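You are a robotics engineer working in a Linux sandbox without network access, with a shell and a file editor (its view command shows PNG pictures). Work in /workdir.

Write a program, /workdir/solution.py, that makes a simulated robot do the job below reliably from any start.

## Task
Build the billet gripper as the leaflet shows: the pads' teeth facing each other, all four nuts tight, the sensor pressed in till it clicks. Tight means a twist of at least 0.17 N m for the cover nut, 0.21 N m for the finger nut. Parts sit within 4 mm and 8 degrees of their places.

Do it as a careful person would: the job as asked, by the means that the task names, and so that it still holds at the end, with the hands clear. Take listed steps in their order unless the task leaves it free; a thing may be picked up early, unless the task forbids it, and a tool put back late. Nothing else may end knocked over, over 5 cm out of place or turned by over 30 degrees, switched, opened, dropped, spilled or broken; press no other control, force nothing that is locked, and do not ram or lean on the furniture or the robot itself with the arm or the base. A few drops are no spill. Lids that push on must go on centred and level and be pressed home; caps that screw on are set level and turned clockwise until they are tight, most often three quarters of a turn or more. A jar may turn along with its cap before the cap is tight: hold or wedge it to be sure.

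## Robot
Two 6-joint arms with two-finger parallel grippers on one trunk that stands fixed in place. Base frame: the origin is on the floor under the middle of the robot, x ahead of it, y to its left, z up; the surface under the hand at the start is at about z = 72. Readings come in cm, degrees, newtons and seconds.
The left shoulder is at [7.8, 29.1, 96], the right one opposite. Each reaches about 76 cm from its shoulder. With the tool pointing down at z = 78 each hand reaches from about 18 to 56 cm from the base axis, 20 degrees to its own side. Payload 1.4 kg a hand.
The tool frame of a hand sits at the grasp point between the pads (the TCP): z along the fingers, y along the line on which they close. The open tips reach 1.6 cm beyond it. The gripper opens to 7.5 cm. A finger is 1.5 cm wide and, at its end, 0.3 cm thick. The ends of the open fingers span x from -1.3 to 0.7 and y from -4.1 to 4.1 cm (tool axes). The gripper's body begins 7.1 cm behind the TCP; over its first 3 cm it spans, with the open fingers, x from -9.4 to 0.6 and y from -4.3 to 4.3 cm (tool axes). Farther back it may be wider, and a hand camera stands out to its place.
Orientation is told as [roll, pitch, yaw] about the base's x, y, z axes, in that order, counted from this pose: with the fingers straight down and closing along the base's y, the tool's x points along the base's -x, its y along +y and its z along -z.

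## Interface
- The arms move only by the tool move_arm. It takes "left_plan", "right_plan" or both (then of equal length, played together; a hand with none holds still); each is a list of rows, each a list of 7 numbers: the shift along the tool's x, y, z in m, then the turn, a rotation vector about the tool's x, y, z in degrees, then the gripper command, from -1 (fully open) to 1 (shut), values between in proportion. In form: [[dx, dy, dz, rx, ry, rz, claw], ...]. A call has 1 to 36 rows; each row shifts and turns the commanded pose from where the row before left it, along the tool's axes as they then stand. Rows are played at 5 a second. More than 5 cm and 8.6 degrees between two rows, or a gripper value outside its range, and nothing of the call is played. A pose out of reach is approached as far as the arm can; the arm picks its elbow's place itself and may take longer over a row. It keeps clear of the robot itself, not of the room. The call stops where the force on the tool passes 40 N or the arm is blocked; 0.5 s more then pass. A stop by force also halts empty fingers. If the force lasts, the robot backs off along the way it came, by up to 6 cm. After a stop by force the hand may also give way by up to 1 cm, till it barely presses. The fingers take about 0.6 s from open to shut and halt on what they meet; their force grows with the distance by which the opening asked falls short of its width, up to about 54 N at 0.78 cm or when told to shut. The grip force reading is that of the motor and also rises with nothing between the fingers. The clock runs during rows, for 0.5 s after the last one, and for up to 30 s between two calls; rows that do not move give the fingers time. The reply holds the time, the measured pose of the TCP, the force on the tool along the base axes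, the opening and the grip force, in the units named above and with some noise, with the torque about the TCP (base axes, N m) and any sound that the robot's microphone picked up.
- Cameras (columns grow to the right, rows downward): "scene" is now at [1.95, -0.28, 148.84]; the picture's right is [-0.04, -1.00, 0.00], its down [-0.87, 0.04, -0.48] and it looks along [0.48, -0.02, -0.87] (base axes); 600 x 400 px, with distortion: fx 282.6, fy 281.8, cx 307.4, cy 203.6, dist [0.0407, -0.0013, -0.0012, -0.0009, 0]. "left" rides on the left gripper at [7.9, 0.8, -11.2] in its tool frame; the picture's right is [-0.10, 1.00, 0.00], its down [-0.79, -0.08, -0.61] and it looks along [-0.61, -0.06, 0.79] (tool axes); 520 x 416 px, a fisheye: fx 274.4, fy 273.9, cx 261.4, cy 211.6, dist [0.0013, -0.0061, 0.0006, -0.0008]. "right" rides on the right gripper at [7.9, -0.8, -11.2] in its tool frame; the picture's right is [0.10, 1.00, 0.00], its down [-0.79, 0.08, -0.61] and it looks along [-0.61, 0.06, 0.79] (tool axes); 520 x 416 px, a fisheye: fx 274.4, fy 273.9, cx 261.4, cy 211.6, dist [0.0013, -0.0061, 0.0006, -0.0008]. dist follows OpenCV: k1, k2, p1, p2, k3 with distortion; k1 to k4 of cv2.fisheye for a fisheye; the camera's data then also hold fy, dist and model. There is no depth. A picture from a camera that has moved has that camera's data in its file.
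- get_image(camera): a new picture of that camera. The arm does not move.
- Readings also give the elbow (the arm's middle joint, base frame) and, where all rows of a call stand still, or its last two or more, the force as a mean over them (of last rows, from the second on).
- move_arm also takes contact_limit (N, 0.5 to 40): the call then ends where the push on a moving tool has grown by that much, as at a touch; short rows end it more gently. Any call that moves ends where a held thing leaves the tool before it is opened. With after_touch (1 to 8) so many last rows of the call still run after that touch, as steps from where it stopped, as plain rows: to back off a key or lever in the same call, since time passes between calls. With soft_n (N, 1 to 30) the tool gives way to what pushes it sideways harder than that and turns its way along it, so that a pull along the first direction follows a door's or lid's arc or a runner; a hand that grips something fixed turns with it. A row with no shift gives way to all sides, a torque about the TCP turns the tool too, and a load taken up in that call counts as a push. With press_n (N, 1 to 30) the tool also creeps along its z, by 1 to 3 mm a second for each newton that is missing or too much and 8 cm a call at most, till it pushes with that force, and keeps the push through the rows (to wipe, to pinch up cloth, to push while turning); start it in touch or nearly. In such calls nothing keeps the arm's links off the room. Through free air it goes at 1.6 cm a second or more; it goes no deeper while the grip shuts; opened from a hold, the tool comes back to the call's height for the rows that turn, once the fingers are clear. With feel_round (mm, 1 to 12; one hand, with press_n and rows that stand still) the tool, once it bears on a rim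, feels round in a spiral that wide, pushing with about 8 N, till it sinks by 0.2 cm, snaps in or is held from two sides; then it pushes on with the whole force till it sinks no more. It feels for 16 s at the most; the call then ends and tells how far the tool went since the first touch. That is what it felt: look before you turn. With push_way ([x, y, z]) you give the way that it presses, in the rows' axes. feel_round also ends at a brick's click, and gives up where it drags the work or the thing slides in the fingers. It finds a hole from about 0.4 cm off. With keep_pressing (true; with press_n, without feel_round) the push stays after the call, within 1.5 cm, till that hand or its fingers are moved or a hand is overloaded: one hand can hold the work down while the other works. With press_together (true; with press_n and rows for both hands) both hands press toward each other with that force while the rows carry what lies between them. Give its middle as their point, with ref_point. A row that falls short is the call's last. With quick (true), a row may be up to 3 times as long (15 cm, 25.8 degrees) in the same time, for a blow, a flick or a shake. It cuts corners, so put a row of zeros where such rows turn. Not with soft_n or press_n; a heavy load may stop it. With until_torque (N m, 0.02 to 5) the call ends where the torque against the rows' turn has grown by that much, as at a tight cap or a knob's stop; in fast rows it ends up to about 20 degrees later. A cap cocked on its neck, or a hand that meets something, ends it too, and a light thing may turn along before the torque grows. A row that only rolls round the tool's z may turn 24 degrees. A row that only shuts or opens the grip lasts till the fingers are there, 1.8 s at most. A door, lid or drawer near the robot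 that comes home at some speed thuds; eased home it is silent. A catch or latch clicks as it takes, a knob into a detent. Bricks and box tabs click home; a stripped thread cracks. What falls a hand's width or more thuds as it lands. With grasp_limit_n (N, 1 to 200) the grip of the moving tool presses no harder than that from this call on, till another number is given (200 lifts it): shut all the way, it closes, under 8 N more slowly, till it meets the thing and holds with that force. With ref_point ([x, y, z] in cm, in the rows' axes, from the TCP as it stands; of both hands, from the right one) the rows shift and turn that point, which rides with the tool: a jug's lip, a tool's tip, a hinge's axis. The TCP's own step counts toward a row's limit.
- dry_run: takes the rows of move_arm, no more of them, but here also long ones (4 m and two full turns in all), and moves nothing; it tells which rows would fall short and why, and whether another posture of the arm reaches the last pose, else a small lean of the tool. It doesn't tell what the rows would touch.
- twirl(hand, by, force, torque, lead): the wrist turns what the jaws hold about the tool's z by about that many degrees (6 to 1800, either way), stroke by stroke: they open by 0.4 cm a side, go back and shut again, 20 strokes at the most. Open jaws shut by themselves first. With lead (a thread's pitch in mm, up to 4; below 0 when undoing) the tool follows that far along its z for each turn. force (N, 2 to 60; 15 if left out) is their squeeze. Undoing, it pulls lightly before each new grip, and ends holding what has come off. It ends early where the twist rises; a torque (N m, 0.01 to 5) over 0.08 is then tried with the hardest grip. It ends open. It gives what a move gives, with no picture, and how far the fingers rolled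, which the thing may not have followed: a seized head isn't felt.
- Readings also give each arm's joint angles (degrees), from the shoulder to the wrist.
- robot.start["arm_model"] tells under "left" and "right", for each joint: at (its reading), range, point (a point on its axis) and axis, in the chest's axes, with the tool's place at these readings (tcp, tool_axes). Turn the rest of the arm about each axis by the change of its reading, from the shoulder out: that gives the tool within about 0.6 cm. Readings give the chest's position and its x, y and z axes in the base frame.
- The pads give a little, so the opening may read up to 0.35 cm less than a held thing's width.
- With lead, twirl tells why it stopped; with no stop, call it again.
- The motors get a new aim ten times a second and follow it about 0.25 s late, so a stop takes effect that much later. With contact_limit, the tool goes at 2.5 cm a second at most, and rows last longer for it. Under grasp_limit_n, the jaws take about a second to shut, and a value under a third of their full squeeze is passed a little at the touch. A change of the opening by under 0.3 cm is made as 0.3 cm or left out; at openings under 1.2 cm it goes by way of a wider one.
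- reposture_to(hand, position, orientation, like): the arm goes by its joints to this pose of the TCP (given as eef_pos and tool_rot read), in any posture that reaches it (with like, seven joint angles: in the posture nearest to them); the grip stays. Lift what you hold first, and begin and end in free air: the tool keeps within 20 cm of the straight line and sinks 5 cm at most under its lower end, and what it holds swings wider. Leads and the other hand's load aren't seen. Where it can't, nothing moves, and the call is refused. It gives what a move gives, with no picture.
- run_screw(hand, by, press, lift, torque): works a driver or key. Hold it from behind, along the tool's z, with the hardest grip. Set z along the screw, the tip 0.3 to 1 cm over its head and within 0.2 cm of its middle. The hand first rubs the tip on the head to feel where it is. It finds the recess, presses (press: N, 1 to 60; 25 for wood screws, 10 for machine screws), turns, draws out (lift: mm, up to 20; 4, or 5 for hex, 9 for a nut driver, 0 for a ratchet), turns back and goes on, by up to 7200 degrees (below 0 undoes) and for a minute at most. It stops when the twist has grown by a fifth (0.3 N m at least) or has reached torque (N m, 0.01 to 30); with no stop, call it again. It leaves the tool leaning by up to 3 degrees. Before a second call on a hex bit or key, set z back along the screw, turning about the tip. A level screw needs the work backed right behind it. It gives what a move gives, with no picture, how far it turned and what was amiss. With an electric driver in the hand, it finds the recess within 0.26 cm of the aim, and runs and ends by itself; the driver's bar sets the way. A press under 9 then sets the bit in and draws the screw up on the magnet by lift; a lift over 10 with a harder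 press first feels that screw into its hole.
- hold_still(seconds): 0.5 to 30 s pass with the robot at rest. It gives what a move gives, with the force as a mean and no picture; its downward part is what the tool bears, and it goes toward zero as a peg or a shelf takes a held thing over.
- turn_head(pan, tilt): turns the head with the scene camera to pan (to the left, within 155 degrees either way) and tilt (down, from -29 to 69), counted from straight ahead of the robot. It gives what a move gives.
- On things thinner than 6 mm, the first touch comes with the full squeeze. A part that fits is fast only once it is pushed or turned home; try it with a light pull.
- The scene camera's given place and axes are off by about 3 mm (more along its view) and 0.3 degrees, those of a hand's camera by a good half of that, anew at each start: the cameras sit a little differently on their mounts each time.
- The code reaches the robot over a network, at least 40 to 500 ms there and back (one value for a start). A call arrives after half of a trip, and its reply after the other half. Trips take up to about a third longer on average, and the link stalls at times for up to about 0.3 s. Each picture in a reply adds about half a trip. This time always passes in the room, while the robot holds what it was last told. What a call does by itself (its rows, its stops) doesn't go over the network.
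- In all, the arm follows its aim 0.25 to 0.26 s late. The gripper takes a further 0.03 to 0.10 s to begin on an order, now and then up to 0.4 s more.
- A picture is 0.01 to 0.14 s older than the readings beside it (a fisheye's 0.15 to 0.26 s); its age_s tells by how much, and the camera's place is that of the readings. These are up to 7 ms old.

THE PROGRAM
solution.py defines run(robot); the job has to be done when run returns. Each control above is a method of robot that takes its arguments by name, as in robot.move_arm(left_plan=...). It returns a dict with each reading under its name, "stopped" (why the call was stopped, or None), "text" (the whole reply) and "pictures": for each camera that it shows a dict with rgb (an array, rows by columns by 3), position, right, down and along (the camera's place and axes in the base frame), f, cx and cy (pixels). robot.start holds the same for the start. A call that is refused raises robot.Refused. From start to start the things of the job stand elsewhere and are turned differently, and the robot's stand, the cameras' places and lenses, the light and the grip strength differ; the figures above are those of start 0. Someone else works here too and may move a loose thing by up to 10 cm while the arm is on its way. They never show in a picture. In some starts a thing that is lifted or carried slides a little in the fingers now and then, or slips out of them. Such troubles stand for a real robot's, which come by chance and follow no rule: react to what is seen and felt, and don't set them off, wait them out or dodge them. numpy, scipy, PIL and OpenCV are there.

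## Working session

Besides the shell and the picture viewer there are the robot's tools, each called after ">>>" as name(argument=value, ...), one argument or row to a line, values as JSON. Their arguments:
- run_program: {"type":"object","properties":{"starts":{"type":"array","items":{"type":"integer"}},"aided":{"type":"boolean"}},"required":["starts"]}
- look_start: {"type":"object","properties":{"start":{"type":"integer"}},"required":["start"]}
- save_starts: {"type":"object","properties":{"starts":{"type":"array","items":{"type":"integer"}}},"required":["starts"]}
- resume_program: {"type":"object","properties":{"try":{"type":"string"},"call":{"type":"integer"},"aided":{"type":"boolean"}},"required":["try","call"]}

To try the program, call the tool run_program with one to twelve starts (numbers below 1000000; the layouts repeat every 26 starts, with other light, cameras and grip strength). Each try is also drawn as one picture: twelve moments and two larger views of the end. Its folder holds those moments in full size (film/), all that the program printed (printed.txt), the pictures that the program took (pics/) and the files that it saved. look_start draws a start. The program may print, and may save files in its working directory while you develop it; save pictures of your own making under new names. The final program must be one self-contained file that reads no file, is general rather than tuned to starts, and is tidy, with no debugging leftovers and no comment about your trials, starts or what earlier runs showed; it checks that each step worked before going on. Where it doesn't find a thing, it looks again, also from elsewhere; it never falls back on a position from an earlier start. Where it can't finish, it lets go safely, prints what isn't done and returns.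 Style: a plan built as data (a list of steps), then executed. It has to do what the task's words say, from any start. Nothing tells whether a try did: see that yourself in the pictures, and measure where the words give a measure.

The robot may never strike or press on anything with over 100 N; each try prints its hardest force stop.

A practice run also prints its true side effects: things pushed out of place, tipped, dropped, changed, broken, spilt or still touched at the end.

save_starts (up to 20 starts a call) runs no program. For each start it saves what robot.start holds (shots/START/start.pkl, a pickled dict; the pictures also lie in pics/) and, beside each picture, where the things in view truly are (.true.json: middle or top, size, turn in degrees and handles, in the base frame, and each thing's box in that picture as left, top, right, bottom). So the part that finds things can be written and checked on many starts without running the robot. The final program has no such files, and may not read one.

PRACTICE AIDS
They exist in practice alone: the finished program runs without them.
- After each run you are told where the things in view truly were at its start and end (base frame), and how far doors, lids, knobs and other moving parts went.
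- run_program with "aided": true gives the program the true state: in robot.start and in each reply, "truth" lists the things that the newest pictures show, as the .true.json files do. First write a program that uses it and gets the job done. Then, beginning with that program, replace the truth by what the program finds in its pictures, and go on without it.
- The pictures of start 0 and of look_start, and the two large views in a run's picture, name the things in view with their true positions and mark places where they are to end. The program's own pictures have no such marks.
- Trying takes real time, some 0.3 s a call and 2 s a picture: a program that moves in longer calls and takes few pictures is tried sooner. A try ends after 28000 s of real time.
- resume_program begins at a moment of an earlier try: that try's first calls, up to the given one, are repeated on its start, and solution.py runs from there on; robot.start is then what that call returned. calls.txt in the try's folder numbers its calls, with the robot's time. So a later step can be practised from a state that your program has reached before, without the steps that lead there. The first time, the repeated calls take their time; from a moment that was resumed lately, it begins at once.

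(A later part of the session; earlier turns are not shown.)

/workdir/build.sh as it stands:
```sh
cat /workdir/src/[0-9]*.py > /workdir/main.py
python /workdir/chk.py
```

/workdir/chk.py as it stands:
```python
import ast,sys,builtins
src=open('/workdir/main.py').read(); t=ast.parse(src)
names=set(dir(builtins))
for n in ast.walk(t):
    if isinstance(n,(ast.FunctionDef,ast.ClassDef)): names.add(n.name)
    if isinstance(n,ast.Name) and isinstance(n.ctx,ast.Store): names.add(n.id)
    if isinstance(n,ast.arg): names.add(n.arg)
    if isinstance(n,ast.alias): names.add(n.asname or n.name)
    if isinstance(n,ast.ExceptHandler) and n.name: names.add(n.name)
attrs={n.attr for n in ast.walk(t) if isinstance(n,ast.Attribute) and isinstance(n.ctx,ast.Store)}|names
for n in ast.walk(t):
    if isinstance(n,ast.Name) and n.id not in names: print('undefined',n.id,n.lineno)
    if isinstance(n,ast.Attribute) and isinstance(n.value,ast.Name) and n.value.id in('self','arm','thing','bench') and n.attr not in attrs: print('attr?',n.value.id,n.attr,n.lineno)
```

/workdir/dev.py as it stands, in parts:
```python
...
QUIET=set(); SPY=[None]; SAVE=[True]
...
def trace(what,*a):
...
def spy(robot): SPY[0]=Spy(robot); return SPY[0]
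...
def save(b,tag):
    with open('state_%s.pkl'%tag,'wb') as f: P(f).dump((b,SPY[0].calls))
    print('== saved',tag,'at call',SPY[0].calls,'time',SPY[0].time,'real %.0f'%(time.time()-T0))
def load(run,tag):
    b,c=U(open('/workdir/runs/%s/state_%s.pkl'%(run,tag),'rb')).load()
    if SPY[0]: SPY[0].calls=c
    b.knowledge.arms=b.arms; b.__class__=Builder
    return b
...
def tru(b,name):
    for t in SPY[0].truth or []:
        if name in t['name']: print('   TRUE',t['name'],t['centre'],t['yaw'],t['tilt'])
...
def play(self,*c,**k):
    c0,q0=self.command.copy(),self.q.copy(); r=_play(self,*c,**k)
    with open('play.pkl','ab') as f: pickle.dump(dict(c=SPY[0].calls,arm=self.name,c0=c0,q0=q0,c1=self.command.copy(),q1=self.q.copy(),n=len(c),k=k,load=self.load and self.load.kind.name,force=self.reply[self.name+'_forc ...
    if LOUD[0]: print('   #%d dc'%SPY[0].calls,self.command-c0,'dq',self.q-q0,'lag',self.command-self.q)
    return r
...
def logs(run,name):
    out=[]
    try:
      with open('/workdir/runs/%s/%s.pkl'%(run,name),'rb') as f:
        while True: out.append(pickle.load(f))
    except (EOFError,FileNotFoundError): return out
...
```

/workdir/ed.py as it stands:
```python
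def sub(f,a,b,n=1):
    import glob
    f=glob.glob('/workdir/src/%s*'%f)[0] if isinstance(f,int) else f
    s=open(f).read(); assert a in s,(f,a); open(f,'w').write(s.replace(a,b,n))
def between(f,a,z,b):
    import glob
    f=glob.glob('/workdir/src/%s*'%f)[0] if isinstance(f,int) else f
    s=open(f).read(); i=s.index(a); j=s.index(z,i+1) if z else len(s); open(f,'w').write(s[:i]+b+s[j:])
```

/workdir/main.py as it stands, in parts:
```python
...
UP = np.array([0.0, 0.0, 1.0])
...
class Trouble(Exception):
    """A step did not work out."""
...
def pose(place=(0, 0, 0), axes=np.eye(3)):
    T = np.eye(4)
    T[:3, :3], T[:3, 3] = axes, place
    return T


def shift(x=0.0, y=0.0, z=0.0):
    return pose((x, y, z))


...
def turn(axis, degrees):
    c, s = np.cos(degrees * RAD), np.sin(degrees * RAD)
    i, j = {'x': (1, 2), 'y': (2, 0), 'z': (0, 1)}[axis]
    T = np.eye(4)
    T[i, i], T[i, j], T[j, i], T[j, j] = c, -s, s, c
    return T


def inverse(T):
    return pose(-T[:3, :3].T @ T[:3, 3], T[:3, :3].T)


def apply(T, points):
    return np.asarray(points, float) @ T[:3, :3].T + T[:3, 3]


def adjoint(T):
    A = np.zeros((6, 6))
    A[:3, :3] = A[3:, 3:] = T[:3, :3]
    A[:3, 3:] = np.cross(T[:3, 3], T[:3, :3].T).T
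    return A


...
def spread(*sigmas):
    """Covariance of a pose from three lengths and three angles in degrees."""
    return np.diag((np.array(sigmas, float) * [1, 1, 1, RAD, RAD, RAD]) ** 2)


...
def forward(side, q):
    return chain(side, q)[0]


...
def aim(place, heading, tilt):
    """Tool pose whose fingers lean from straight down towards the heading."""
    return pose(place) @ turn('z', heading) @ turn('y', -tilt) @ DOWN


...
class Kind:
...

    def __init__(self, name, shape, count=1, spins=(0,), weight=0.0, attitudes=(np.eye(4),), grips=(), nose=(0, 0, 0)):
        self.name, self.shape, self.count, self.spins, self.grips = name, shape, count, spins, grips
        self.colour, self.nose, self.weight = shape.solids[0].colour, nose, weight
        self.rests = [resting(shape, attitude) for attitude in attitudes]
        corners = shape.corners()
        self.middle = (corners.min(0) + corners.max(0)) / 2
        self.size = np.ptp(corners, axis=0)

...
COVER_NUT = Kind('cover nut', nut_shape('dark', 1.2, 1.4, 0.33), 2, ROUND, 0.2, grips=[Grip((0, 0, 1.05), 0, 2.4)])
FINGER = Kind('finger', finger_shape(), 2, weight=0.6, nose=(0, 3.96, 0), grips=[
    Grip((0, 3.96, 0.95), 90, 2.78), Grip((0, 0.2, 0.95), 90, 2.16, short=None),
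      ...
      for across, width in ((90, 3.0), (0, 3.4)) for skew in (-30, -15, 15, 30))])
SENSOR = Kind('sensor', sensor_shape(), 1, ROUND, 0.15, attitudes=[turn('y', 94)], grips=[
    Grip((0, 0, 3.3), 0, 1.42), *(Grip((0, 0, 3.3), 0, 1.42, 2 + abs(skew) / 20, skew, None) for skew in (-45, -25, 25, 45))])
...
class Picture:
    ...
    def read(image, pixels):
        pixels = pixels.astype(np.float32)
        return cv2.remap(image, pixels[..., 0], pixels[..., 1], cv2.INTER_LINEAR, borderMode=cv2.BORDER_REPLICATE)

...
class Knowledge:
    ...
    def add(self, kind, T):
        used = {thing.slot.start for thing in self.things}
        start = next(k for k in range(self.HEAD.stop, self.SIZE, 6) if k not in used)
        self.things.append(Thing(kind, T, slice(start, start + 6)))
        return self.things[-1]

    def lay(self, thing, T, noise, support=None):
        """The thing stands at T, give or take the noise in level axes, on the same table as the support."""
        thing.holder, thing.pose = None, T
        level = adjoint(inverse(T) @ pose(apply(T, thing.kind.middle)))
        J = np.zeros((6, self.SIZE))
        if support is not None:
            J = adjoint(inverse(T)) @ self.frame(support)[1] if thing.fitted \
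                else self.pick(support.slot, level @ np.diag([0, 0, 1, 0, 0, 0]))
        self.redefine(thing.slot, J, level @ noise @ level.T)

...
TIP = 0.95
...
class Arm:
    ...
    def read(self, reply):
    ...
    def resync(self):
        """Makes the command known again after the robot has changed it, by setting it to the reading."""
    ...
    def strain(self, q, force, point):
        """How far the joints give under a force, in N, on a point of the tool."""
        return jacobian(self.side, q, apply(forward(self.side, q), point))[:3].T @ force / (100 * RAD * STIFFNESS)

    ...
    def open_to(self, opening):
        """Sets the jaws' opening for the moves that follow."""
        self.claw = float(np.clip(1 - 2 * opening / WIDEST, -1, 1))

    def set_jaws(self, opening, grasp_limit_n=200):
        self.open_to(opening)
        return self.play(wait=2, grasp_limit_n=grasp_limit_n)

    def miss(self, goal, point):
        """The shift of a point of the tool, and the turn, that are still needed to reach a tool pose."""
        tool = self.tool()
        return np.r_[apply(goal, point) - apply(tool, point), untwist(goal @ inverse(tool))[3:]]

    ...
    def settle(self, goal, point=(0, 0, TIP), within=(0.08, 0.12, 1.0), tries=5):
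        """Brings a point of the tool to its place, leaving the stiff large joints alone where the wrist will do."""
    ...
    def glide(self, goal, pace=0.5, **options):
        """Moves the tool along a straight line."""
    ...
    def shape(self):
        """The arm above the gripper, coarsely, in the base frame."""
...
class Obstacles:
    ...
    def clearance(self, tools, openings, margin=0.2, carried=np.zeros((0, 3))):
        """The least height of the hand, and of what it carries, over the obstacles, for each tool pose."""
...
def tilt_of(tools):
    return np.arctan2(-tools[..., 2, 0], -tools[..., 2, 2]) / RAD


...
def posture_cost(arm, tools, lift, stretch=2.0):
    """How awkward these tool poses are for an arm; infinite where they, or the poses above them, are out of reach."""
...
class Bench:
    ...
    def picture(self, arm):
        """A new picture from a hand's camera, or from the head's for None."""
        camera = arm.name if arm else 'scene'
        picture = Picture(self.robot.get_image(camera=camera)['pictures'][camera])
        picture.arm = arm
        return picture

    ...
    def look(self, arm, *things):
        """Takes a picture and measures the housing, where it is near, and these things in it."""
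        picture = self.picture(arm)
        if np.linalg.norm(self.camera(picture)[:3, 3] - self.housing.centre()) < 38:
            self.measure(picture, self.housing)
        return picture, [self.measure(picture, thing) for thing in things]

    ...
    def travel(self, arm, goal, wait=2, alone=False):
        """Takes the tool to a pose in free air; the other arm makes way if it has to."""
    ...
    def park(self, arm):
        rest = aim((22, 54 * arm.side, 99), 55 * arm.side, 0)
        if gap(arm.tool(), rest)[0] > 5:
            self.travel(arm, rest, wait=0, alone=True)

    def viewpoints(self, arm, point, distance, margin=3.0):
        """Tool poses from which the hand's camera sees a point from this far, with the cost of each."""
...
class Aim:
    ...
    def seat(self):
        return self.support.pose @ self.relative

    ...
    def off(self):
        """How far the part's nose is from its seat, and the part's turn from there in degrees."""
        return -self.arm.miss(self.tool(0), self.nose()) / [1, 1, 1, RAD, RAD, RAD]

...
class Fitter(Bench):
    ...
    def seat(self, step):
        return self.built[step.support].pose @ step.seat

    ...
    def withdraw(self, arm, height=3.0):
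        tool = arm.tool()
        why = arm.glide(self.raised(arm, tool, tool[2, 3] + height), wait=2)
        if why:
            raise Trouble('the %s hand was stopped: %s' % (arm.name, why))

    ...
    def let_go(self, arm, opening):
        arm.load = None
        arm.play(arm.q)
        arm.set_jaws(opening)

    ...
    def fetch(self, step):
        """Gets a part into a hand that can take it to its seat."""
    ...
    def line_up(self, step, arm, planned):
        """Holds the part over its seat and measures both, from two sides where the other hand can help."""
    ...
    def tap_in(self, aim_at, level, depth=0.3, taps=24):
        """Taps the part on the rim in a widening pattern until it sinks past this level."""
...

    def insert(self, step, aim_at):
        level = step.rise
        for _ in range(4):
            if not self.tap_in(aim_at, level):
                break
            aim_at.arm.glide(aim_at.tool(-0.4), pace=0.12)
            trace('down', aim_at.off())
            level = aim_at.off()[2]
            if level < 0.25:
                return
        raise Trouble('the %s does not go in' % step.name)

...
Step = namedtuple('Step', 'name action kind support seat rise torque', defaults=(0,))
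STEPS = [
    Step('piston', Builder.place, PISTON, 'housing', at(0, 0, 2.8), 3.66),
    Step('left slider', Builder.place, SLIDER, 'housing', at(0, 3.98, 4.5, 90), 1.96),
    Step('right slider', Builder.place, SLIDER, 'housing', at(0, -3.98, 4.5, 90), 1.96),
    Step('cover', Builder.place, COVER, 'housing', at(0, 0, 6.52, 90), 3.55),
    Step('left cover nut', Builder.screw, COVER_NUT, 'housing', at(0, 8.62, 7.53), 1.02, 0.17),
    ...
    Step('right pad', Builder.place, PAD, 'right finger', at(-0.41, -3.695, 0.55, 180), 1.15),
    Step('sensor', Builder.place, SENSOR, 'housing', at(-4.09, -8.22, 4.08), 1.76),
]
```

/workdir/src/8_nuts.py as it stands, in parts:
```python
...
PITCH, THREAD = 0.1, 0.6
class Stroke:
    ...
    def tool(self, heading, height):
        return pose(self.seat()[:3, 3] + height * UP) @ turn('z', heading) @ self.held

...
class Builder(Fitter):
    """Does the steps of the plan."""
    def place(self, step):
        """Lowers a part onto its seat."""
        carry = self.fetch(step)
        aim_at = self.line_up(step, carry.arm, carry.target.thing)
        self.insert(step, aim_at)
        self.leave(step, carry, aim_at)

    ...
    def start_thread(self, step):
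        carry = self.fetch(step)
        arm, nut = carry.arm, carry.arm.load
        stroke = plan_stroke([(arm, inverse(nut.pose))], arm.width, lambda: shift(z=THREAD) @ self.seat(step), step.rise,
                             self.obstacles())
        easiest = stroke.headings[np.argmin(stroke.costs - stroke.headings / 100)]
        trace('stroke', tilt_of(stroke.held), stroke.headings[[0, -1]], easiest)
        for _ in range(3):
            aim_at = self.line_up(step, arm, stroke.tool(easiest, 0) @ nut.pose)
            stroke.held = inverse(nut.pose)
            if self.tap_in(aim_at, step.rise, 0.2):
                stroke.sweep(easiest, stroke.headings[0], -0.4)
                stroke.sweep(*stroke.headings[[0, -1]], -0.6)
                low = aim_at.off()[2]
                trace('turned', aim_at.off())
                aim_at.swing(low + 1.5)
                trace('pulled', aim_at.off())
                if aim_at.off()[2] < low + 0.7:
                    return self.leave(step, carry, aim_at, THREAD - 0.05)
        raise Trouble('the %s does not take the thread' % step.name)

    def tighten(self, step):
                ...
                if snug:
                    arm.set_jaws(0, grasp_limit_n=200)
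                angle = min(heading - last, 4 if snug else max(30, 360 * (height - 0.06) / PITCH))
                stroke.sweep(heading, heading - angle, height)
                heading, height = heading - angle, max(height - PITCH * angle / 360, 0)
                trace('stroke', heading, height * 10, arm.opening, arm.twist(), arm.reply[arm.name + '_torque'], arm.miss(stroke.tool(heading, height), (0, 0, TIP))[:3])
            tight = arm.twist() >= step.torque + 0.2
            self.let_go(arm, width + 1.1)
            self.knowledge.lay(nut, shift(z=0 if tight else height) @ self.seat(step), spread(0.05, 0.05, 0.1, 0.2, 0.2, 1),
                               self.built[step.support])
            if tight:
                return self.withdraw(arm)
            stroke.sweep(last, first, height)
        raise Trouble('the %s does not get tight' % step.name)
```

```bash
cd /workdir && python -c "
from dev import *
for f in logs('024_start0','follow'):
  if 345<f['c']<395 or 460<f['c']: print(f['c'],f['arm'][0],f['by'][:20].ljust(20),'q3 %.0f'%f['q'][2],'d',(f['b']-f['a']).round(1),'res',f['b']-f['q'])
" | cut -c1-220
```

```text
347 l glide/withdraw       q3 34 d [ 0.   0.1 -3.7  3.5  0.   0. ] res [-0.31 -1.03  2.51 -0.95 -0.2  -0.12]
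349 r travel/inspect       q3 58 d [ -0.    0.7  33.1 -33.8  -0.   -0. ] res [-0.1  -0.75  0.19 -0.35  0.21  0.1 ]
351 r travel/pick          q3 59 d [  0.    5.5   6.7 -12.1   0.    0. ] res [-0.16 -0.3   0.09 -0.39 -0.12 -0.33]
355 r glide/pick           q3 59 d [-0.1  1.1  0.4 -1.7 -0.4 -0.2] res [-0.13 -0.74  0.68 -0.72 -0.15 -0.2 ]
360 r glide/withdraw       q3 58 d [ 0.  -1.3 -0.4  1.7  0.   0. ] res [ 0.01 -1.22  1.38 -1.12  0.02 -0.01]
362 r travel/line_up       q3 89 d [ 11.1 -21.5  39.3 -17.   -9.  -16.3] res [ 0.23 -0.51  0.27 -0.17  0.18 -0.06]
365 r glide/line_up        q3 91 d [ 0.2 -0.3  1.5 -2.  -0.1 -0.1] res [ 0.2  -0.3   0.09 -0.07  0.02 -0.01]
374 r sweep/start_thread   q3 58 d [-0.1  3.2 -6.1  6.9 -0.4 -8. ] res [-0.09 -0.63  1.74 -1.35  0.63 -1.3 ]
375 r sweep/start_thread   q3 55 d [ 0.1  3.6 -6.9  7.6  0.3  8.7] res [ 0.2  -0.35  1.77 -1.78 -0.37  0.1 ]
379 r glide/withdraw       q3 52 d [-0.1 -0.6 -1.8  2.4  0.  -0. ] res [ 0.07 -0.53  1.24 -0.66 -0.    0.07]
381 l travel/park          q3 89 d [-83.3 -28.8  44.1  -5.1   0.3   1. ] res [-0.58  0.73 -1.15  0.66 -0.36 -1.35]
382 r travel/tighten       q3 48 d [ 0.   0.1  4.3 -4.4  0.   0. ] res [-0.16 -0.63  1.39 -0.49 -0.23 -0.33]
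387 r glide/tighten        q3 52 d [-0.1 -0.8  5.1 -5.4 -0.2 -0.4] res [-0.01 -0.48  1.36 -0.54 -0.09  0.37]
391 r sweep/tighten        q3 52 d [ 0.   0.  -0.   1.3 -0.3  7.7] res [ 0.11 -1.65  1.7  -1.11 -0.03  0.41]
394 r sweep/tighten        q3 52 d [-0.1  0.  -0.   1.3  0.4 -7.7] res [ 0.21 -1.3   1.73 -1.31  0.05 -0.01]
462 r glide/withdraw       q3 45 d [ 0.  -0.4 -2.7  3.1  0.   0. ] res [ 0.17 -1.14  2.2  -1.58  0.    0.14]
464 l travel/inspect       q3 112 d [  0.   10.1  29.  -39.    0.    0. ] res [-0.89 -0.25  0.24 -0.11  0.09 -0.76]
466 l travel/pick          q3 136 d [  0.    9.    3.1 -12.1   0.    0. ] res [-0.63 -1.06  0.92 -0.28 -0.23 -0.58]
472 l glide/pick           q3 136 d [-0.2  2.2  0.4 -2.9 -0.5 -0.3] res [-0.35 -0.63  0.84 -0.61 -0.56 -0.53]
477 l glide/withdraw       q3 135 d [ 0.  -2.7 -0.4  3.1  0.   0. ] res [-0.4  -0.79  0.92 -0.63  0.06 -0.15]
479 r travel/park          q3 86 d [-81.5 -22.8  34.   -5.7   8.1  50.7] res [-0.76 -1.54  1.81 -0.57 -0.33 -0.53]
480 l travel/line_up       q3 62 d [  5.9  41.6 -64.1  21.2   0.5   2.3] res [-0.27 -1.01  0.98 -0.43 -0.48 -0.35]
482 r travel/call_witness  q3 106 d [  0.    4.4  13.4 -17.8   0.    0. ] res [ 0.41 -0.73  1.35 -1.3  -0.09  0.39]
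484 l glide/line_up        q3 62 d [-0.2 -0.6  1.9 -1.7 -0.4 -0.4] res [-0.15 -0.57  1.8  -0.84 -0.3  -0.27]
492 l glide/insert         q3 65 d [-0.1 -0.1  1.4 -2.  -0.2 -0. ] res [-0.25  0.56  2.97 -3.74 -0.77 -0.06]
501 l glide/insert         q3 65 d [-0.1 -0.4  1.2 -1.5 -0.3 -0.1] res [-0.25 -0.5   2.42 -2.6  -0.72 -0.26]
504 l glide/withdraw       q3 60 d [ 0.  -0.8 -1.9  2.6  0.   0. ] res [-0.05 -0.9   0.98 -0.43  0.02  0.02]
507 l travel/inspect       q3 113 d [  0.    5.3   4.9 -10.2   0.    0. ] res [-0.74 -0.35  0.06  0.26 -0.45 -0.95]
509 l travel/pick          q3 101 d [ 0.   5.5  2.7 -8.2  0.   0. ] res [-0.78 -0.24  0.38 -0.26 -0.33 -0.49]
517 l glide/pick           q3 101 d [-0.1  2.8  0.6 -3.7 -0.2 -0.4] res [-0.49 -0.66  0.41 -0.67 -0.32 -0.37]
522 l glide/withdraw       q3 100 d [ 0.  -1.7 -0.4  2.1  0.   0. ] res [-0.38 -0.7   0.75 -0.2  -0.06 -0.34]
524 l travel/set_down      q3 107 d [ 38.2  -4.5   8.1   0.7  -9.7 -62.3] res [-0.29 -1.14  1.18 -0.63  0.02 -0.45]
526 l glide/set_down       q3 107 d [-0.1  1.2  1.  -2.7  0.1 -0.2] res [-0.2  -1.1   1.52 -0.99 -0.1  -0.39]
527 l glide/set_down       q3 107 d [-0.1 -0.1  0.8 -1.1 -0.1 -0.2] res [-0.18 -0.38  1.64 -0.97 -0.02 -0.27]
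530 l glide/withdraw       q3 105 d [ 0.  -2.1 -0.6  2.7  0.   0. ] res [-0.13 -0.84  1.16 -0.45 -0.03 -0.03]
531 l travel/park          q3 89 d [-104.6  -10.8   15.7    0.7    8.3   60.4] res [-0.47  0.85 -1.42  0.38  0.11 -0.45]
532 r travel/inspect       q3 80 d [  0.    5.   13.4 -18.4   0.    0. ] res [ 0.17  0.04 -0.44  0.11  0.42  0.66]
534 r travel/pick          q3 112 d [ 0.   6.5  2.5 -8.9  0.   0. ] res [ 0.17 -0.22  0.39 -1.   -0.1   0.23]
538 r glide/pick           q3 113 d [ 0.1  1.6  0.3 -2.   0.5  0.2] res [ 0.2  -0.22  0.45 -0.94  0.36  0.41]
543 r glide/withdraw       q3 113 d [ 0.  -2.  -0.4  2.3  0.   0. ] res [ 0.28 -0.27  0.31 -0.67  0.11  0.39]
545 r travel/line_up       q3 70 d [-18.4  21.8 -35.9  14.7  21.5  46.9] res [ 0.35 -0.69  0.21  0.1   0.42  0.59]
547 l travel/call_witness  q3 90 d [  0.    2.7  14.4 -17.2   0.    0. ] res [-0.43 -0.73  0.31  0.64 -0.74 -0.73]
549 r glide/line_up        q3 70 d [ 0.3 -0.1  1.2 -1.4  0.3 -0.3] res [ 0.14 -0.09  1.26 -0.75  0.32  0.59]
562 r glide/insert         q3 73 d [ 0.1  0.1  1.  -1.7  0.3 -0. ] res [ 0.2  -0.2   1.6  -1.97  0.59  0.2 ]
565 r glide/withdraw       q3 69 d [ 0.  -0.9 -1.6  2.6  0.   0. ] res [ 0.06 -0.75  0.42 -0.27  0.14  0.29]
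```

```bash
cd /workdir && python - <<'E'
from ed import *
sub(7,'''        arm.load = None
        arm.play(arm.q)
''','''        arm.load = None
        arm.resync()
''')
sub(6,'''            self.travel(arm, rest, wait=0, alone=True)
''','''            self.travel(arm, rest, wait=0, alone=True)
            arm.resync()
''')
sub(4,'''        level = adjoint(inverse(T) @ pose(apply(T, thing.kind.middle)))''','''        level = adjoint(inverse(T) @ pose(apply(T, thing.kind.nose if thing.fitted else thing.kind.middle)))''')
between(7,"    def insert(self, step, aim_at):",None,'''    def insert(self, step, aim_at, enough=0.25):
        """Works the part down until it is no higher than this over its seat; gives the height."""
        level = step.rise
        for _ in range(4):
            if not self.tap_in(aim_at, level):
                break
            aim_at.arm.glide(aim_at.tool(-0.4), pace=0.12)
            trace('down', aim_at.off())
            level = aim_at.off()[2]
            if level < enough:
                return level
        raise Trouble('the %s does not go in' % step.name)

    def settle_in(self, step, height=0.0, lean=0.2, play=1.0):
        """Notes that a fitted part is so far over its seat, and how far it may lean and have turned."""
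        self.knowledge.lay(self.built[step.name], shift(z=height) @ self.seat(step),
                           spread(0.06, 0.06, 0.06 + lean / 30, lean, lean, play), self.built[step.support])

    def leave(self, step, carry, height=0.0):
        arm, thing = carry.arm, carry.arm.load
        self.let_go(arm, carry.target.opening)
        thing.fitted, self.built[step.name] = True, thing
        self.settle_in(step, height, thing.kind.lean)
        self.withdraw(arm, step.rise + 0.3)
        self.look(arm, thing)
''')
sub(2,"grips=(), nose=(0, 0, 0)):","grips=(), nose=(0, 0, 0), lean=0.2):")
sub(2,"self.colour, self.nose, self.weight = shape.solids[0].colour, nose, weight","self.colour, self.nose, self.weight, self.lean = shape.solids[0].colour, nose, weight, lean")
sub(2,"weight=0.6, nose=(0, 3.96, 0),","weight=0.6, nose=(0, 3.96, 0), lean=5,")
sub(2,"attitudes=[turn('y', 94)],","attitudes=[turn('y', 94)], lean=3,")
sub(8,"self.leave(step, carry, aim_at)","self.leave(step, carry)")
sub(8,"self.leave(step, carry, aim_at, THREAD - 0.05)","self.leave(step, carry, THREAD - 0.05)")
sub(8,'''            self.knowledge.lay(nut, shift(z=0 if tight else height) @ self.seat(step), spread(0.05, 0.05, 0.1, 0.2, 0.2, 1),
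                               self.built[step.support])
''','''            self.settle_in(step, 0 if tight else height)
''')
s=open('src/8_nuts.py').read()
s+='''
    def press(self, step):
        """Stands the sensor in its bracket, then takes it from above and presses it in."""
        if step.name not in self.built:
            carry = self.fetch(step)
            aim_at = self.line_up(step, carry.arm, carry.target.thing)
            self.leave(step, carry, self.insert(step, aim_at, step.rise - 0.5))
        sensor, grip = self.built[step.name], step.kind.grips[0]
        obstacles, options = self.obstacles(sensor), []
        holds = np.array([aim((0, 0, 3.4), heading, tilt) @ shift(z=-TIP) for heading in range(-180, 180, 10) for tilt in range(-10, 51, 5)])
        tools = self.seat(step) @ holds
        for arm in self.arms:
            costs = posture_cost(arm, tools, 4.5, 3.0) + np.abs(tilt_of(tools) - 10) / 8
            costs[obstacles.clearance(tools, grip.width + 1.4, 0.4) < 0.1] = np.inf
            options.append((costs.min(), arm.side, arm, holds[costs.argmin()]))
        cost, _, arm, held = min(options)
        trace('press', cost, arm.name, tilt_of(held))
        if not np.isfinite(cost):
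            raise Trouble('the sensor is out of reach')
        arm.open_to(grip.width + 1.4)
        self.travel(arm, pose(sensor.pose[:3, 3] + 3.2 * UP, self.seat(step)[:3, :3]) @ held)
        self.look(arm, sensor)
        goal = pose(apply(sensor.pose, (0, 0, 3.4)) - 3.4 * UP, self.seat(step)[:3, :3]) @ held
        arm.settle(shift(z=3) @ goal, within=(0.15, 0.4, 2))
        arm.glide(goal)
        arm.settle(goal, within=(0.1, 0.2, 2), tries=3)
        arm.set_jaws(0)
        trace('closed', arm.opening, arm.miss(goal, (0, 0, TIP)))
        for force in range(3, 31, 3):
            arm.play(arm.q + arm.strain(arm.q, -force * UP, (0, 0, TIP)), pace=0.3, wait=2)
            trace('push', force, arm.miss(goal, (0, 0, TIP)) * [1, 1, 1, 57, 57, 57], arm.reply[arm.name + '_force'], arm.opening)
            if 'click' in arm.reply['text']:
                break
        arm.play(arm.q, pace=0.4)
        self.let_go(arm, grip.width + 1.4)
        self.withdraw(arm, 4)
'''
open('src/8_nuts.py','w').write(s)
sub(9,"Step('sensor', Builder.place","Step('sensor', Builder.press")
E
sh build.sh
cat > solution.py <<'E'
import sys; sys.path.insert(0,'/workdir')
from dev import *
def run(robot):
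    robot=spy(robot); b=load('024_start0','6'); QUIET.add('housing')
    for a in b.arms: a.resync()
    for k in (1,2): b.settle_in(STEPS[k])
    for k in (6,7,8,9):
        s=STEPS[k]; s.action(b,s); b.picture(None); tru(b,s.kind.name); save(b,str(k+1))
E
```

```text
(no output)
```

>>> resume_program(
  try="024_start0",
  call=463,
  aided=true,
)

```text
start 0: the program crashed; ended at 1488 s after 491 calls; force stops 0; side effects: none; picture: runs/025_start0/film.png
truly, at the start (base frame, cm): wedge piston middle [43.3, 30.2, 75.4], turned 148.0 degrees; cover plate middle [57.0, 30.2, 72.5], turned -58.0 degrees; jaw slider middle [47.1, -27.3, 74.8], turned -29.0 degrees; gripper finger middle [39.0, 17.6, 72.8], turned 94.0 degrees; toothed pad middle [33.6, -4.4, 72.8], turned -162.0 degrees; jaw slider middle [72.5, -29.4, 74.8], turned -133.0 degrees; gripper finger middle [40.1, 24.7, 72.8], turned -99.0 degrees; toothed pad middle [56.7, -36.6, 72.8], turned -154.0 degrees; cover nut middle [62.9, -18.6, 72.7], turned 8.0 degrees; finger nut middle [29.8, -33.5, 72.7], turned 145.0 degrees; cover nut middle [34.5, 11.5, 72.7], turned -35.0 degrees; finger nut middle [35.8, -32.0, 72.7], turned 116.0 degrees; jaw sensor middle [28.8, -19.5, 72.8], turned -141.0 degrees; short billet middle [39.8, -57.5, 73.6], turned -87.0 degrees; short billet middle [39.8, -66.0, 73.6], turned -94.0 degrees; short billet middle [52.8, -57.5, 73.6], turned 88.0 degrees
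truly, at the end (base frame, cm): wedge piston middle [50.9, -1.0, 78.2], turned 118.0 degrees; cover plate middle [50.8, -1.0, 79.1], turned -90.0 degrees; jaw slider middle [50.8, 3.1, 79.4], turned -91.0 degrees; gripper finger middle [46.8, -5.0, 80.3], turned -90.0 degrees; toothed pad middle [33.6, -4.4, 72.8], turned -162.0 degrees; jaw slider middle [50.7, -5.1, 79.4], turned -90.0 degrees; gripper finger middle [46.9, 3.3, 80.5], turned -92.0 degrees; toothed pad middle [56.7, -36.6, 72.8], turned -154.0 degrees; cover nut middle [50.8, -9.6, 80.3], turned 15.0 degrees; finger nut middle [29.8, -33.5, 72.7], turned 145.0 degrees; cover nut middle [50.8, 7.6, 80.3], turned -13.0 degrees; finger nut middle [50.8, 3.1, 81.9], turned 136.0 degrees; jaw sensor middle [28.8, -19.5, 72.8], turned -141.0 degrees; leaflet middle [80.4, -1.4, 85.3], turned -92.0 degrees; short billet middle [39.8, -57.5, 73.6], turned -87.0 degrees; short billet middle [52.8, -57.5, 73.6], turned 88.0 degrees
er nut q0.73 n91 blur 2.1 surprise 3.7
#885 pick miss [ 1.37  0.03 -5.43  0.8   0.64  0.18]
#886 closed 0.0 3.2
#888 carry right finger nut right 0.28 final Grip(point=(0, 0, 1.05), across=0, width=3.2, cost=0, skew=0, short=0) 19.96 19.99
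#891 carry right finger nut right 0.28 final Grip(point=(0, 0, 1.05), across=0, width=3.2, cost=0, skew=0, short=0) 19.96 19.99
  #893 r sees finger nut q0.77 n76 blur 10.6 surprise 0.8
  #896 r sees finger nut q0.74 n88 blur 2.4 surprise 2.4
  #902 r sees finger nut q0.74 n90 blur 2.3 surprise 2.8
#906 pick miss [ 0.39  0.01 -6.35  1.11  4.82 -0.04]
#907 closed 0.0 3.2
#909 carry right finger nut right 0.28 final Grip(point=(0, 0, 1.05), across=0, width=3.2, cost=0, skew=0, short=0) 19.97 19.99
#912 carry right finger nut right 0.28 final Grip(point=(0, 0, 1.05), across=0, width=3.2, cost=0, skew=0, short=0) 19.97 19.99
  #914 r sees finger nut q0.76 n76 blur 10.5 surprise 0.9
  #917 r sees finger nut q0.73 n89 blur 2.4 surprise 1.6
  #923 r sees finger nut q0.73 n90 blur 2.1 surprise 3.2
#927 pick miss [ 1.62  0.16 -5.29  1.64 -0.14  0.46]
#928 closed 0.0 3.2
#930 carry right finger nut right 0.28 final Grip(point=(0, 0, 1.05), across=0, width=3.2, cost=0, skew=0, short=0) 19.96 19.99
#933 carry right finger nut right 0.28 final Grip(point=(0, 0, 1.05), across=0, width=3.2, cost=0, skew=0, short=0) 19.96 19.99
  #935 r sees finger nut q0.77 n76 blur 10.5 surprise 0.8
  #938 r sees finger nut q0.75 n88 blur 2.4 surprise 1.9
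  #944 r sees finger nut q0.75 n90 blur 2.1 surprise 2.8
#948 pick miss [ 2.96 -0.62 -5.22 -0.45 -0.68 -0.29]
#949 closed 0.0 3.2
#951 carry right finger nut right 0.28 final Grip(point=(0, 0, 1.05), across=0, width=3.2, cost=0, skew=0, short=0) 19.96 19.99
Traceback (most recent call last):
  File "solution.py", line 8, in run
    s=STEPS[k]; s.action(b,s); b.picture(None); tru(b,s.kind.name); save(b,str(k+1))
                ~~~~~~~~^^^^^
  File "/workdir/main.py", line 1835, in screw
    self.start_thread(step)
    ~~~~~~~~~~~~~~~~~^^^^^^
  File "/workdir/main.py", line 1839, in start_thread
    carry = self.fetch(step)
  File "/workdir/main.py", line 1689, in fetch
    raise Trouble('the %s could not be picked up' % step.kind.name)
main.Trouble: the finger nut could not be picked up
```

```bash
cd /workdir && cut -c1-190 runs/025_start0/printed.txt | grep -v 'stroke -\?[0-9.]* [1-5]\.[0-9]* 3' | grep -v ' start ' | head -150
```

```text
#465 carry left finger left 0.67 final Grip(point=(0, 3.96, 0.95), across=90, width=2.78, cost=0, skew=0, short=0) 25.0 24.96
  #467 l sees finger q0.74 n249 blur 11.5 surprise 1.6
  #469 l sees housing q0.75 n215 blur 0.9 surprise 4.0
  #469 l sees finger q0.74 n260 blur 1.6 surprise 3.1
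  #471 l sees finger q0.74 n261 blur 0.6 surprise 2.0
#475 pick miss [ 0.09  0.12  0.13 -0.15 -0.13  0.17]
#476 closed 2.74 2.78
  #478 l sees finger(held) q0.66 n271 blur 2.4 surprise 1.9
  #482 l sees finger(held) q0.64 n271 blur 0.7 surprise 1.5
#482 hover [-0.08  0.18  3.49  0.42  0.53  0.04]
  #484 r sees slider q0.63 n31 blur 1.1 surprise 0.5
  #484 r sees finger(held) q0.67 n152 blur 0.6 surprise 2.7
#484 witness [-0.02  0.15  3.43  0.24  0.25  0.09]
#485 lower [0.01 0.14 3.21 0.08 0.2  0.1 ]
  #486 l sees finger(held) q0.65 n270 blur 0.7 surprise 1.2
#486 own [0.02 0.1  3.22 0.01 0.23 0.06]
  #487 r sees slider q0.60 n28 blur 0.7 surprise 0.4
  #487 r sees finger(held) q0.67 n154 blur 0.3 surprise 1.5
#487 witness [0.03 0.11 3.22 0.04 0.19 0.3 ]
#494 tap [0. 0.] [ 0.02 -0.    0.1 ] [ 0.04 -0.07  0.05] [-0.17  0.06  1.72  0.14  1.55  0.05]
#495 down [ 0.44 -0.24  1.3  -0.62 -0.57  0.08]
#503 tap [0. 0.] [-0.02 -0.04 -0.18] [-0.05 -0.15 -0.29] [-0.03 -0.16  1.35 -0.6   0.5  -0.29]
#508 tap [-0.04  0.04] [-0.02  0.08  0.03] [0.1  0.11 0.11] [-0.08  0.22  0.62  0.55  0.6   0.11]
#509 down [0.03 0.1  0.   0.03 0.02 0.08]
  #513 l sees finger q0.72 n261 blur 8.3 surprise 2.5
   TRUE gripper finger [39.0, 17.6, 72.8] 94.0 0
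   TRUE gripper finger [46.8, 3.1, 80.3] -90.0 7
   TRUE finger nut [29.8, -33.5, 72.7] 145.0 0
   TRUE finger nut [35.8, -32.0, 72.7] 116.0 0
== saved 7 at call 514 time 856.3 real 202
#514 carry right finger left 3.9 relay Grip(point=(0, 0.2, 0.95), across=90, width=2.16, cost=0, skew=0, short=None) 10.0 10.0
  #516 l sees finger q0.67 n255 blur 11.6 surprise 1.7
  #518 l sees finger q0.72 n239 blur 0.8 surprise 1.2
  #520 l sees finger q0.72 n242 blur 0.6 surprise 3.5
#524 pick miss [-0.04 -0.12  0.1  -0.65  0.13  0.05]
#525 closed 2.12 2.16
  #527 l sees finger(held) q0.74 n200 blur 1.5 surprise 1.3
  #529 l sees finger(held) q0.73 n200 blur 0.7 surprise 1.0
#534 carry right finger right 0.66 final Grip(point=(0, 3.96, 0.95), across=90, width=2.78, cost=0, skew=0, short=0) 25.0 24.96
  #538 r sees finger q0.67 n277 blur 11.1 surprise 1.7
  #540 r sees housing q0.76 n69 blur 1.4 surprise 3.9
  #540 r sees finger q0.73 n261 blur 1.1 surprise 3.0
  #542 r sees finger q0.73 n259 blur 0.6 surprise 6.7
#542 carry right finger right 0.66 final Grip(point=(0, 3.96, 0.95), across=90, width=2.78, cost=0, skew=0, short=0) 25.15 24.95
  #544 r sees finger q0.67 n275 blur 11.0 surprise 1.3
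  #546 r sees finger q0.73 n264 blur 1.1 surprise 2.8
  #551 r sees housing q0.77 n58 blur 0.9 surprise 5.3
  #551 r sees finger q0.71 n262 blur 0.7 surprise 4.1
#555 pick miss [ 0.05  0.13  0.   -0.02 -0.1   0.18]
#556 closed 2.74 2.78
  #558 r sees finger(held) q0.67 n272 blur 2.4 surprise 2.2
  #560 r sees finger(held) q0.65 n272 blur 0.7 surprise 2.1
#560 hover [-0.45  0.06  3.58 -0.15  0.7   0.42]
  #562 l sees slider q0.67 n30 blur 1.0 surprise 1.4
  #562 l sees finger(held) q0.69 n154 blur 0.6 surprise 1.1
#562 witness [-0.38  0.01  3.68 -0.09  0.55  0.43]
#563 lower [-0.34 -0.09  2.79 -0.16  0.57  0.29]
  #564 r sees housing q0.70 n230 blur 0.7 surprise 3.5
  #564 r sees finger(held) q0.64 n272 blur 0.7 surprise 1.2
#564 own [-0.38 -0.04  2.78 -0.11  0.64  0.36]
  #565 l sees slider q0.65 n23 blur 0.6 surprise 0.2
  #565 l sees finger(held) q0.66 n153 blur 0.3 surprise 1.2
#565 witness [-0.37 -0.04  2.77 -0.12  0.57  0.21]
#574 tap [0. 0.] [ 0.02 -0.02 -0.27] [ 0.26  0.13 -0.28] [ 0.14  0.06  2.09 -0.19 -0.98 -0.28]
#575 down [ 0.02 -0.06  0.08 -0.17 -0.64 -0.09]
  #579 r sees finger q0.72 n250 blur 8.3 surprise 2.2
   TRUE gripper finger [46.8, -5.0, 80.3] -90.0 6
   TRUE gripper finger [46.8, 3.1, 80.3] -90.0 7
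   TRUE finger nut [29.8, -33.5, 72.7] 145.0 0
   TRUE finger nut [35.8, -32.0, 72.7] 116.0 0
== saved 8 at call 580 time 942.0 real 246
#580 carry left finger nut right 1.48 final Grip(point=(0, 0, 1.05), across=0, width=3.2, cost=0, skew=0, short=0) 30.0 29.89
  #582 r sees finger nut q0.73 n76 blur 10.6 surprise 0.9
  #584 r sees finger nut q0.74 n88 blur 2.5 surprise 1.6
  #588 r sees finger nut q0.74 n90 blur 2.2 surprise 1.9
#591 pick miss [-0.07  0.05  0.09 -0.31  0.2   0.15]
#592 closed 3.09 3.2
  #594 r sees finger nut(held) q0.70 n67 blur 1.5 surprise 1.5
#594 stroke 30.76 [ 80 -10] 50
  #598 r sees slider q0.53 n43 blur 1.5 surprise 2.3
  #598 r sees finger nut(held) q0.69 n68 blur 1.2 surprise 1.2
#598 hover [-0.02 -0.48  1.87 -0.41  1.11  0.  ]
  #600 l sees finger nut(held) q0.70 n12 blur 1.1 surprise 0.6
#600 witness [-0.03 -0.47  1.9  -0.34  1.02  0.01]
#601 lower [ 0.04 -0.22  1.74 -0.09  0.51 -0.06]
  #602 r sees slider q0.54 n48 blur 1.4 surprise 0.8
  #602 r sees finger nut(held) q0.70 n69 blur 1.2 surprise 0.7
#602 own [ 0.02 -0.23  1.72 -0.22  0.63  0.06]
  #603 l sees finger nut(held) q0.74 n12 blur 0.8 surprise 0.7
#603 witness [ 0.03 -0.23  1.72 -0.2   0.59  0.06]
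#606 tap [0. 0.] [ 0.05 -0.03  0.44] [ 0.12 -0.12  0.31] [ 0.06 -0.15  0.79  0.06  1.12  0.31]
#608 turned [  0.28   0.03   0.76   0.56  -0.75 -54.05]
#609 pulled [  0.25  -0.06   0.8    0.43  -0.66 -54.13]
  #613 r sees finger nut q0.74 n94 blur 2.2 surprise 2.7
#613 stroke left 25.0 30 -30 0.67
  #617 l sees finger nut q0.76 n95 blur 1.5 surprise 2.3
#621 stroke -30 6.58 3.06 0.12 [-0.06, 0.1, 0.13] [-0.09 -0.1   0.09]
#626 stroke -30 6.41 3.06 0.08 [-0.01, 0.07, 0.1] [-0.16 -0.07  0.23]
#631 stroke -30 6.24 3.08 0.07 [-0.04, 0.11, 0.1] [-0.16 -0.09  0.18]
#636 stroke -30 6.08 3.08 0.06 [-0.05, 0.07, 0.08] [-0.07 -0.17  0.17]
#791 stroke -30 0.91 3.06 0.07 [-0.05, 0.05, 0.09] [-0.18 -0.03  0.15]
#796 stroke -30 0.74 3.04 0.24 [0.08, 0.04, 0.28] [-0.26 -0.04  0.19]
#801 stroke -21.0 0.6 3.09 0.27 [-0.05, -0.03, 0.26] [-0.07 -0.13  0.08]
#803 stroke -25.0 0.59 3.06 0.35 [0.0, 0.06, 0.34] [-0.13 -0.12  0.08]
#805 stroke -29.0 0.58 3.03 0.35 [0.12, 0.02, 0.38] [-0.22 -0.06  0.11]
#807 stroke -30.0 0.58 3.03 0.46 [0.04, -0.02, 0.5] [-0.24 -0.08  0.09]
   TRUE finger nut [29.8, -33.5, 72.7] 145.0 0
   TRUE finger nut [50.8, 3.1, 81.9] 136.0 0
== saved 9 at call 811 time 1323.6 real 392
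#811 carry right finger nut right 0.31 final Grip(point=(0, 0, 1.05), across=0, width=3.2, cost=0, skew=0, short=0) 25.0 24.98
  #813 r sees finger nut q0.77 n76 blur 10.5 surprise 0.8
  #816 r sees finger nut q0.73 n88 blur 2.4 surprise 2.3
  #822 r sees finger nut q0.74 n88 blur 6.8 surprise 4.1
#826 pick miss [-6.08  1.01 -9.78  2.79 12.62  1.62]
#827 closed 0.0 3.2
#829 carry right finger nut right 0.28 final Grip(point=(0, 0, 1.05), across=0, width=3.2, cost=0, skew=0, short=0) 19.97 19.98
  #832 r sees finger nut q0.77 n37 blur 8.8 surprise 0.8
  #835 r sees finger nut q0.74 n91 blur 2.7 surprise 3.0
  #841 r sees finger nut q0.74 n92 blur 2.2 surprise 2.0
#845 pick miss [ 0.93  0.12 -4.77  1.16 -0.58  0.33]
#846 closed 0.0 3.2
#848 carry right finger nut right 0.28 final Grip(point=(0, 0, 1.05), across=0, width=3.2, cost=0, skew=0, short=0) 19.97 19.98
  #851 r sees finger nut q0.78 n23 blur 1.8 surprise 1.6
  #854 r sees finger nut q0.75 n90 blur 2.4 surprise 2.1
  #860 r sees finger nut q0.72 n91 blur 2.1 surprise 5.1
#864 pick miss [ 1.42  0.16 -5.25  1.42  0.24  0.51]
#865 closed 0.0 3.2
#867 carry right finger nut right 0.28 final Grip(point=(0, 0, 1.05), across=0, width=3.2, cost=0, skew=0, short=0) 19.93 19.98
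#870 carry right finger nut right 0.28 final Grip(point=(0, 0, 1.05), across=0, width=3.2, cost=0, skew=0, short=0) 19.93 19.98
  #872 r sees finger nut q0.76 n76 blur 10.6 surprise 0.9
  #875 r sees finger nut q0.73 n90 blur 2.4 surprise 3.2
  #881 r sees finger nut q0.73 n91 blur 2.1 surprise 3.7
#885 pick miss [ 1.37  0.03 -5.43  0.8   0.64  0.18]
#886 closed 0.0 3.2
#888 carry right finger nut right 0.28 final Grip(point=(0, 0, 1.05), across=0, width=3.2, cost=0, skew=0, short=0) 19.96 19.99
#891 carry right finger nut right 0.28 final Grip(point=(0, 0, 1.05), across=0, width=3.2, cost=0, skew=0, short=0) 19.96 19.99
  #893 r sees finger nut q0.77 n76 blur 10.6 surprise 0.8
  #896 r sees finger nut q0.74 n88 blur 2.4 surprise 2.4
  #902 r sees finger nut q0.74 n90 blur 2.3 surprise 2.8
#906 pick miss [ 0.39  0.01 -6.35  1.11  4.82 -0.04]
#907 closed 0.0 3.2
#909 carry right finger nut right 0.28 final Grip(point=(0, 0, 1.05), across=0, width=3.2, cost=0, skew=0, short=0) 19.97 19.99
#912 carry right finger nut right 0.28 final Grip(point=(0, 0, 1.05), across=0, width=3.2, cost=0, skew=0, short=0) 19.97 19.99
  #914 r sees finger nut q0.76 n76 blur 10.5 surprise 0.9
  #917 r sees finger nut q0.73 n89 blur 2.4 surprise 1.6
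  #923 r sees finger nut q0.73 n90 blur 2.1 surprise 3.2
#927 pick miss [ 1.62  0.16 -5.29  1.64 -0.14  0.46]
#928 closed 0.0 3.2
#930 carry right finger nut right 0.28 final Grip(point=(0, 0, 1.05), across=0, width=3.2, cost=0, skew=0, short=0) 19.96 19.99
#933 carry right finger nut right 0.28 final Grip(point=(0, 0, 1.05), across=0, width=3.2, cost=0, skew=0, short=0) 19.96 19.99
```

```bash
cd /workdir && python -c "
from dev import *
for p in logs('025_start0','play'):
  if 811<p['c']<848: print(p['c'],p['arm'][0],p['n'],'q',p['q1'].round(1),'lag',(p['c1']-p['q1']).round(1),p['force'],forward(-1,p['q1'])[:3,3].round(1))
"; grep -n 'move_arm' runs/025_start0/printed.txt | cut -c1-250 | head
```

```text
812 r 2 q [ -9.6   4.8 140.9  26.   94.5  31.7] lag [ 0.3  1.1  0.1 -0.4  0.3  0.1] [0.0, 0.0, 1.9] [ 28.6 -32.8  81. ]
814 r 3 q [ -8.2  -0.  153.7   1.8  92.8   7.8] lag [ -0.    8.2   4.5 -11.8  -0.2  -0.3] [-1.4, -1.3, 1.6] [ 30.  -33.7  79.4]
817 r 1 q [ -8.3   0.1 153.8   1.1  92.7   7.7] lag [  0.    7.6   4.9 -11.4  -0.8   0.1] [0.2, -0.2, 0.8] [ 30.1 -33.7  79.4]
818 r 1 q [ -8.3   0.2 153.8   1.2  92.7   7.8] lag [  0.   15.    9.7 -22.7  -1.4   0.1] [-0.4, -1.1, 1.1] [ 30.1 -33.7  79.4]
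819 r 1 q [ -8.3   0.2 153.8   1.2  92.7   7.8] lag [  0.   22.5  14.7 -34.   -2.    0.1] [-0.4, -0.1, 1.5] [ 30.1 -33.7  79.4]
820 r 1 q [ -8.3   0.2 153.8   1.2  92.7   7.8] lag [  0.   30.2  19.9 -45.3  -2.7   0.1] [-0.4, -1.2, 1.3] [ 30.1 -33.7  79.4]
821 r 1 q [ -8.3   0.2 153.8   1.2  92.7   7.8] lag [  0.   38.1  21.2 -56.5  -3.3   0.1] [-0.3, -0.8, 1.1] [ 30.1 -33.7  79.4]
823 r 4 q [ -8.    5.6 132.8  15.   95.6   7.9] lag [  0.1  10.7  26.2 -34.   -3.1  -0.2] [0.7, -0.6, 1.6] [ 37.8 -35.5  84.6]
824 r 1 q [ -7.3  -9.3 147.4  -6.9  93.5   7.1] lag [ -0.6  13.5  27.6 -39.2  -4.    0.7] [3.1, -1.1, 1.0] [ 39.4 -34.7  88.7]
825 r 1 q [ -7.3  -6.9 148.8  -4.6  97.3   8. ] lag [ -0.6  20.6  26.2 -42.8  -3.    1.1] [0.6, 0.3, 2.0] [ 37.3 -35.5  86.1]
826 r 1 q [ -7.4  -3.6 150.9  -4.6  94.8   9.2] lag [ -0.5  28.9  24.1 -49.8  -3.8   0.9] [-2.7, 0.2, 1.9] [ 35.4 -34.5  83.2]
827 r 0 q [ -7.5  -3.6 150.9  -4.5  94.6   9.3] lag [ -0.4  28.9  24.1 -49.9  -3.6   0.8] [-0.7, 0.6, 1.0] [ 35.4 -34.5  83.2]
828 r 0 q [ -7.4  -3.6 150.9  -4.6  94.7   9.4] lag [ -0.5  28.9  24.1 -49.9  -3.6   0.7] [-0.4, -0.4, 1.8] [ 35.4 -34.5  83.2]
829 r 3 q [ -6.4  -1.2 114.9  27.3  98.2   9.3] lag [ -0.9  -9.3  31.9 -21.1  -3.5   0. ] [-0.2, -0.4, -1.0] [ 43.6 -35.9  96.7]
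830 r 2 q [ -7.8   9.5 109.1  51.1  98.3  34.3] lag [ -1.3  -3.9  32.1 -25.5  -3.5  -2.4] [1.2, 0.4, 1.7] [ 37.2 -34.2  91.1]
833 r 2 q [ -8.7   6.9 150.    3.8  91.9   7.2] lag [-0.1  3.6  2.8 -5.9 -0.1  0.1] [-0.3, -0.8, 2.1] [ 29.9 -33.7  77.9]
836 r 1 q [ -8.7   7.2 150.1   3.   91.9   7.2] lag [ 0.1  3.7  3.  -5.8 -0.7  0.1] [2.9, -1.9, 0.6] [ 30.  -33.7  77.8]
837 r 1 q [ -8.7   7.1 150.2   2.9  91.9   7.1] lag [  0.1   7.2   5.5 -11.3  -1.3   0.1] [0.0, -0.8, 2.4] [ 30.  -33.7  77.8]
838 r 1 q [ -8.7   7.1 150.2   2.9  91.9   7.1] lag [  0.1  10.8   7.9 -16.9  -2.    0.1] [1.3, -1.5, 0.6] [ 30.  -33.7  77.8]
839 r 1 q [ -8.7   7.1 150.2   2.9  91.9   7.1] lag [  0.1  14.5  10.4 -22.6  -2.6   0.1] [0.2, -0.4, 0.4] [ 30.  -33.7  77.8]
840 r 1 q [ -8.7   7.1 150.2   2.9  91.9   7.2] lag [  0.   18.3  12.8 -28.4  -3.2   0.1] [-0.1, -1.6, 0.8] [ 30.  -33.7  77.8]
842 r 4 q [ -8.5   7.3 138.8  12.4  94.6   7.4] lag [  0.2  10.2  15.  -22.4  -2.7   0.5] [-0.7, -0.6, 2.0] [ 34.3 -35.   81.2]
843 r 1 q [ -8.2   3.9 152.    5.3  93.4   7.9] lag [ -0.1  18.3  18.4 -34.7  -4.4  -0.1] [1.7, -0.5, -0.5] [ 28.6 -33.6  78.3]
844 r 1 q [ -8.1   3.9 152.    5.4  93.5   7.9] lag [ -0.2  31.2  20.9 -50.8  -5.5  -0.1] [2.8, -1.3, -1.3] [ 28.6 -33.6  78.2]
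845 r 1 q [ -8.1   3.9 152.    5.4  93.5   7.9] lag [ -0.2  44.5  23.  -67.2  -6.4  -0.1] [1.3, -0.2, -0.6] [ 28.6 -33.6  78.2]
846 r 0 q [ -8.1   3.9 152.    5.3  93.3   7.9] lag [ -0.1  44.6  23.  -67.1  -6.2  -0.1] [1.5, -0.7, -1.1] [ 28.6 -33.6  78.2]
847 r 0 q [ -8.    4.  152.    5.3  93.4   8.1] lag [ -0.2  44.5  23.  -67.1  -6.3  -0.3] [1.3, -0.5, -1.2] [ 28.6 -33.6  78.2]
```

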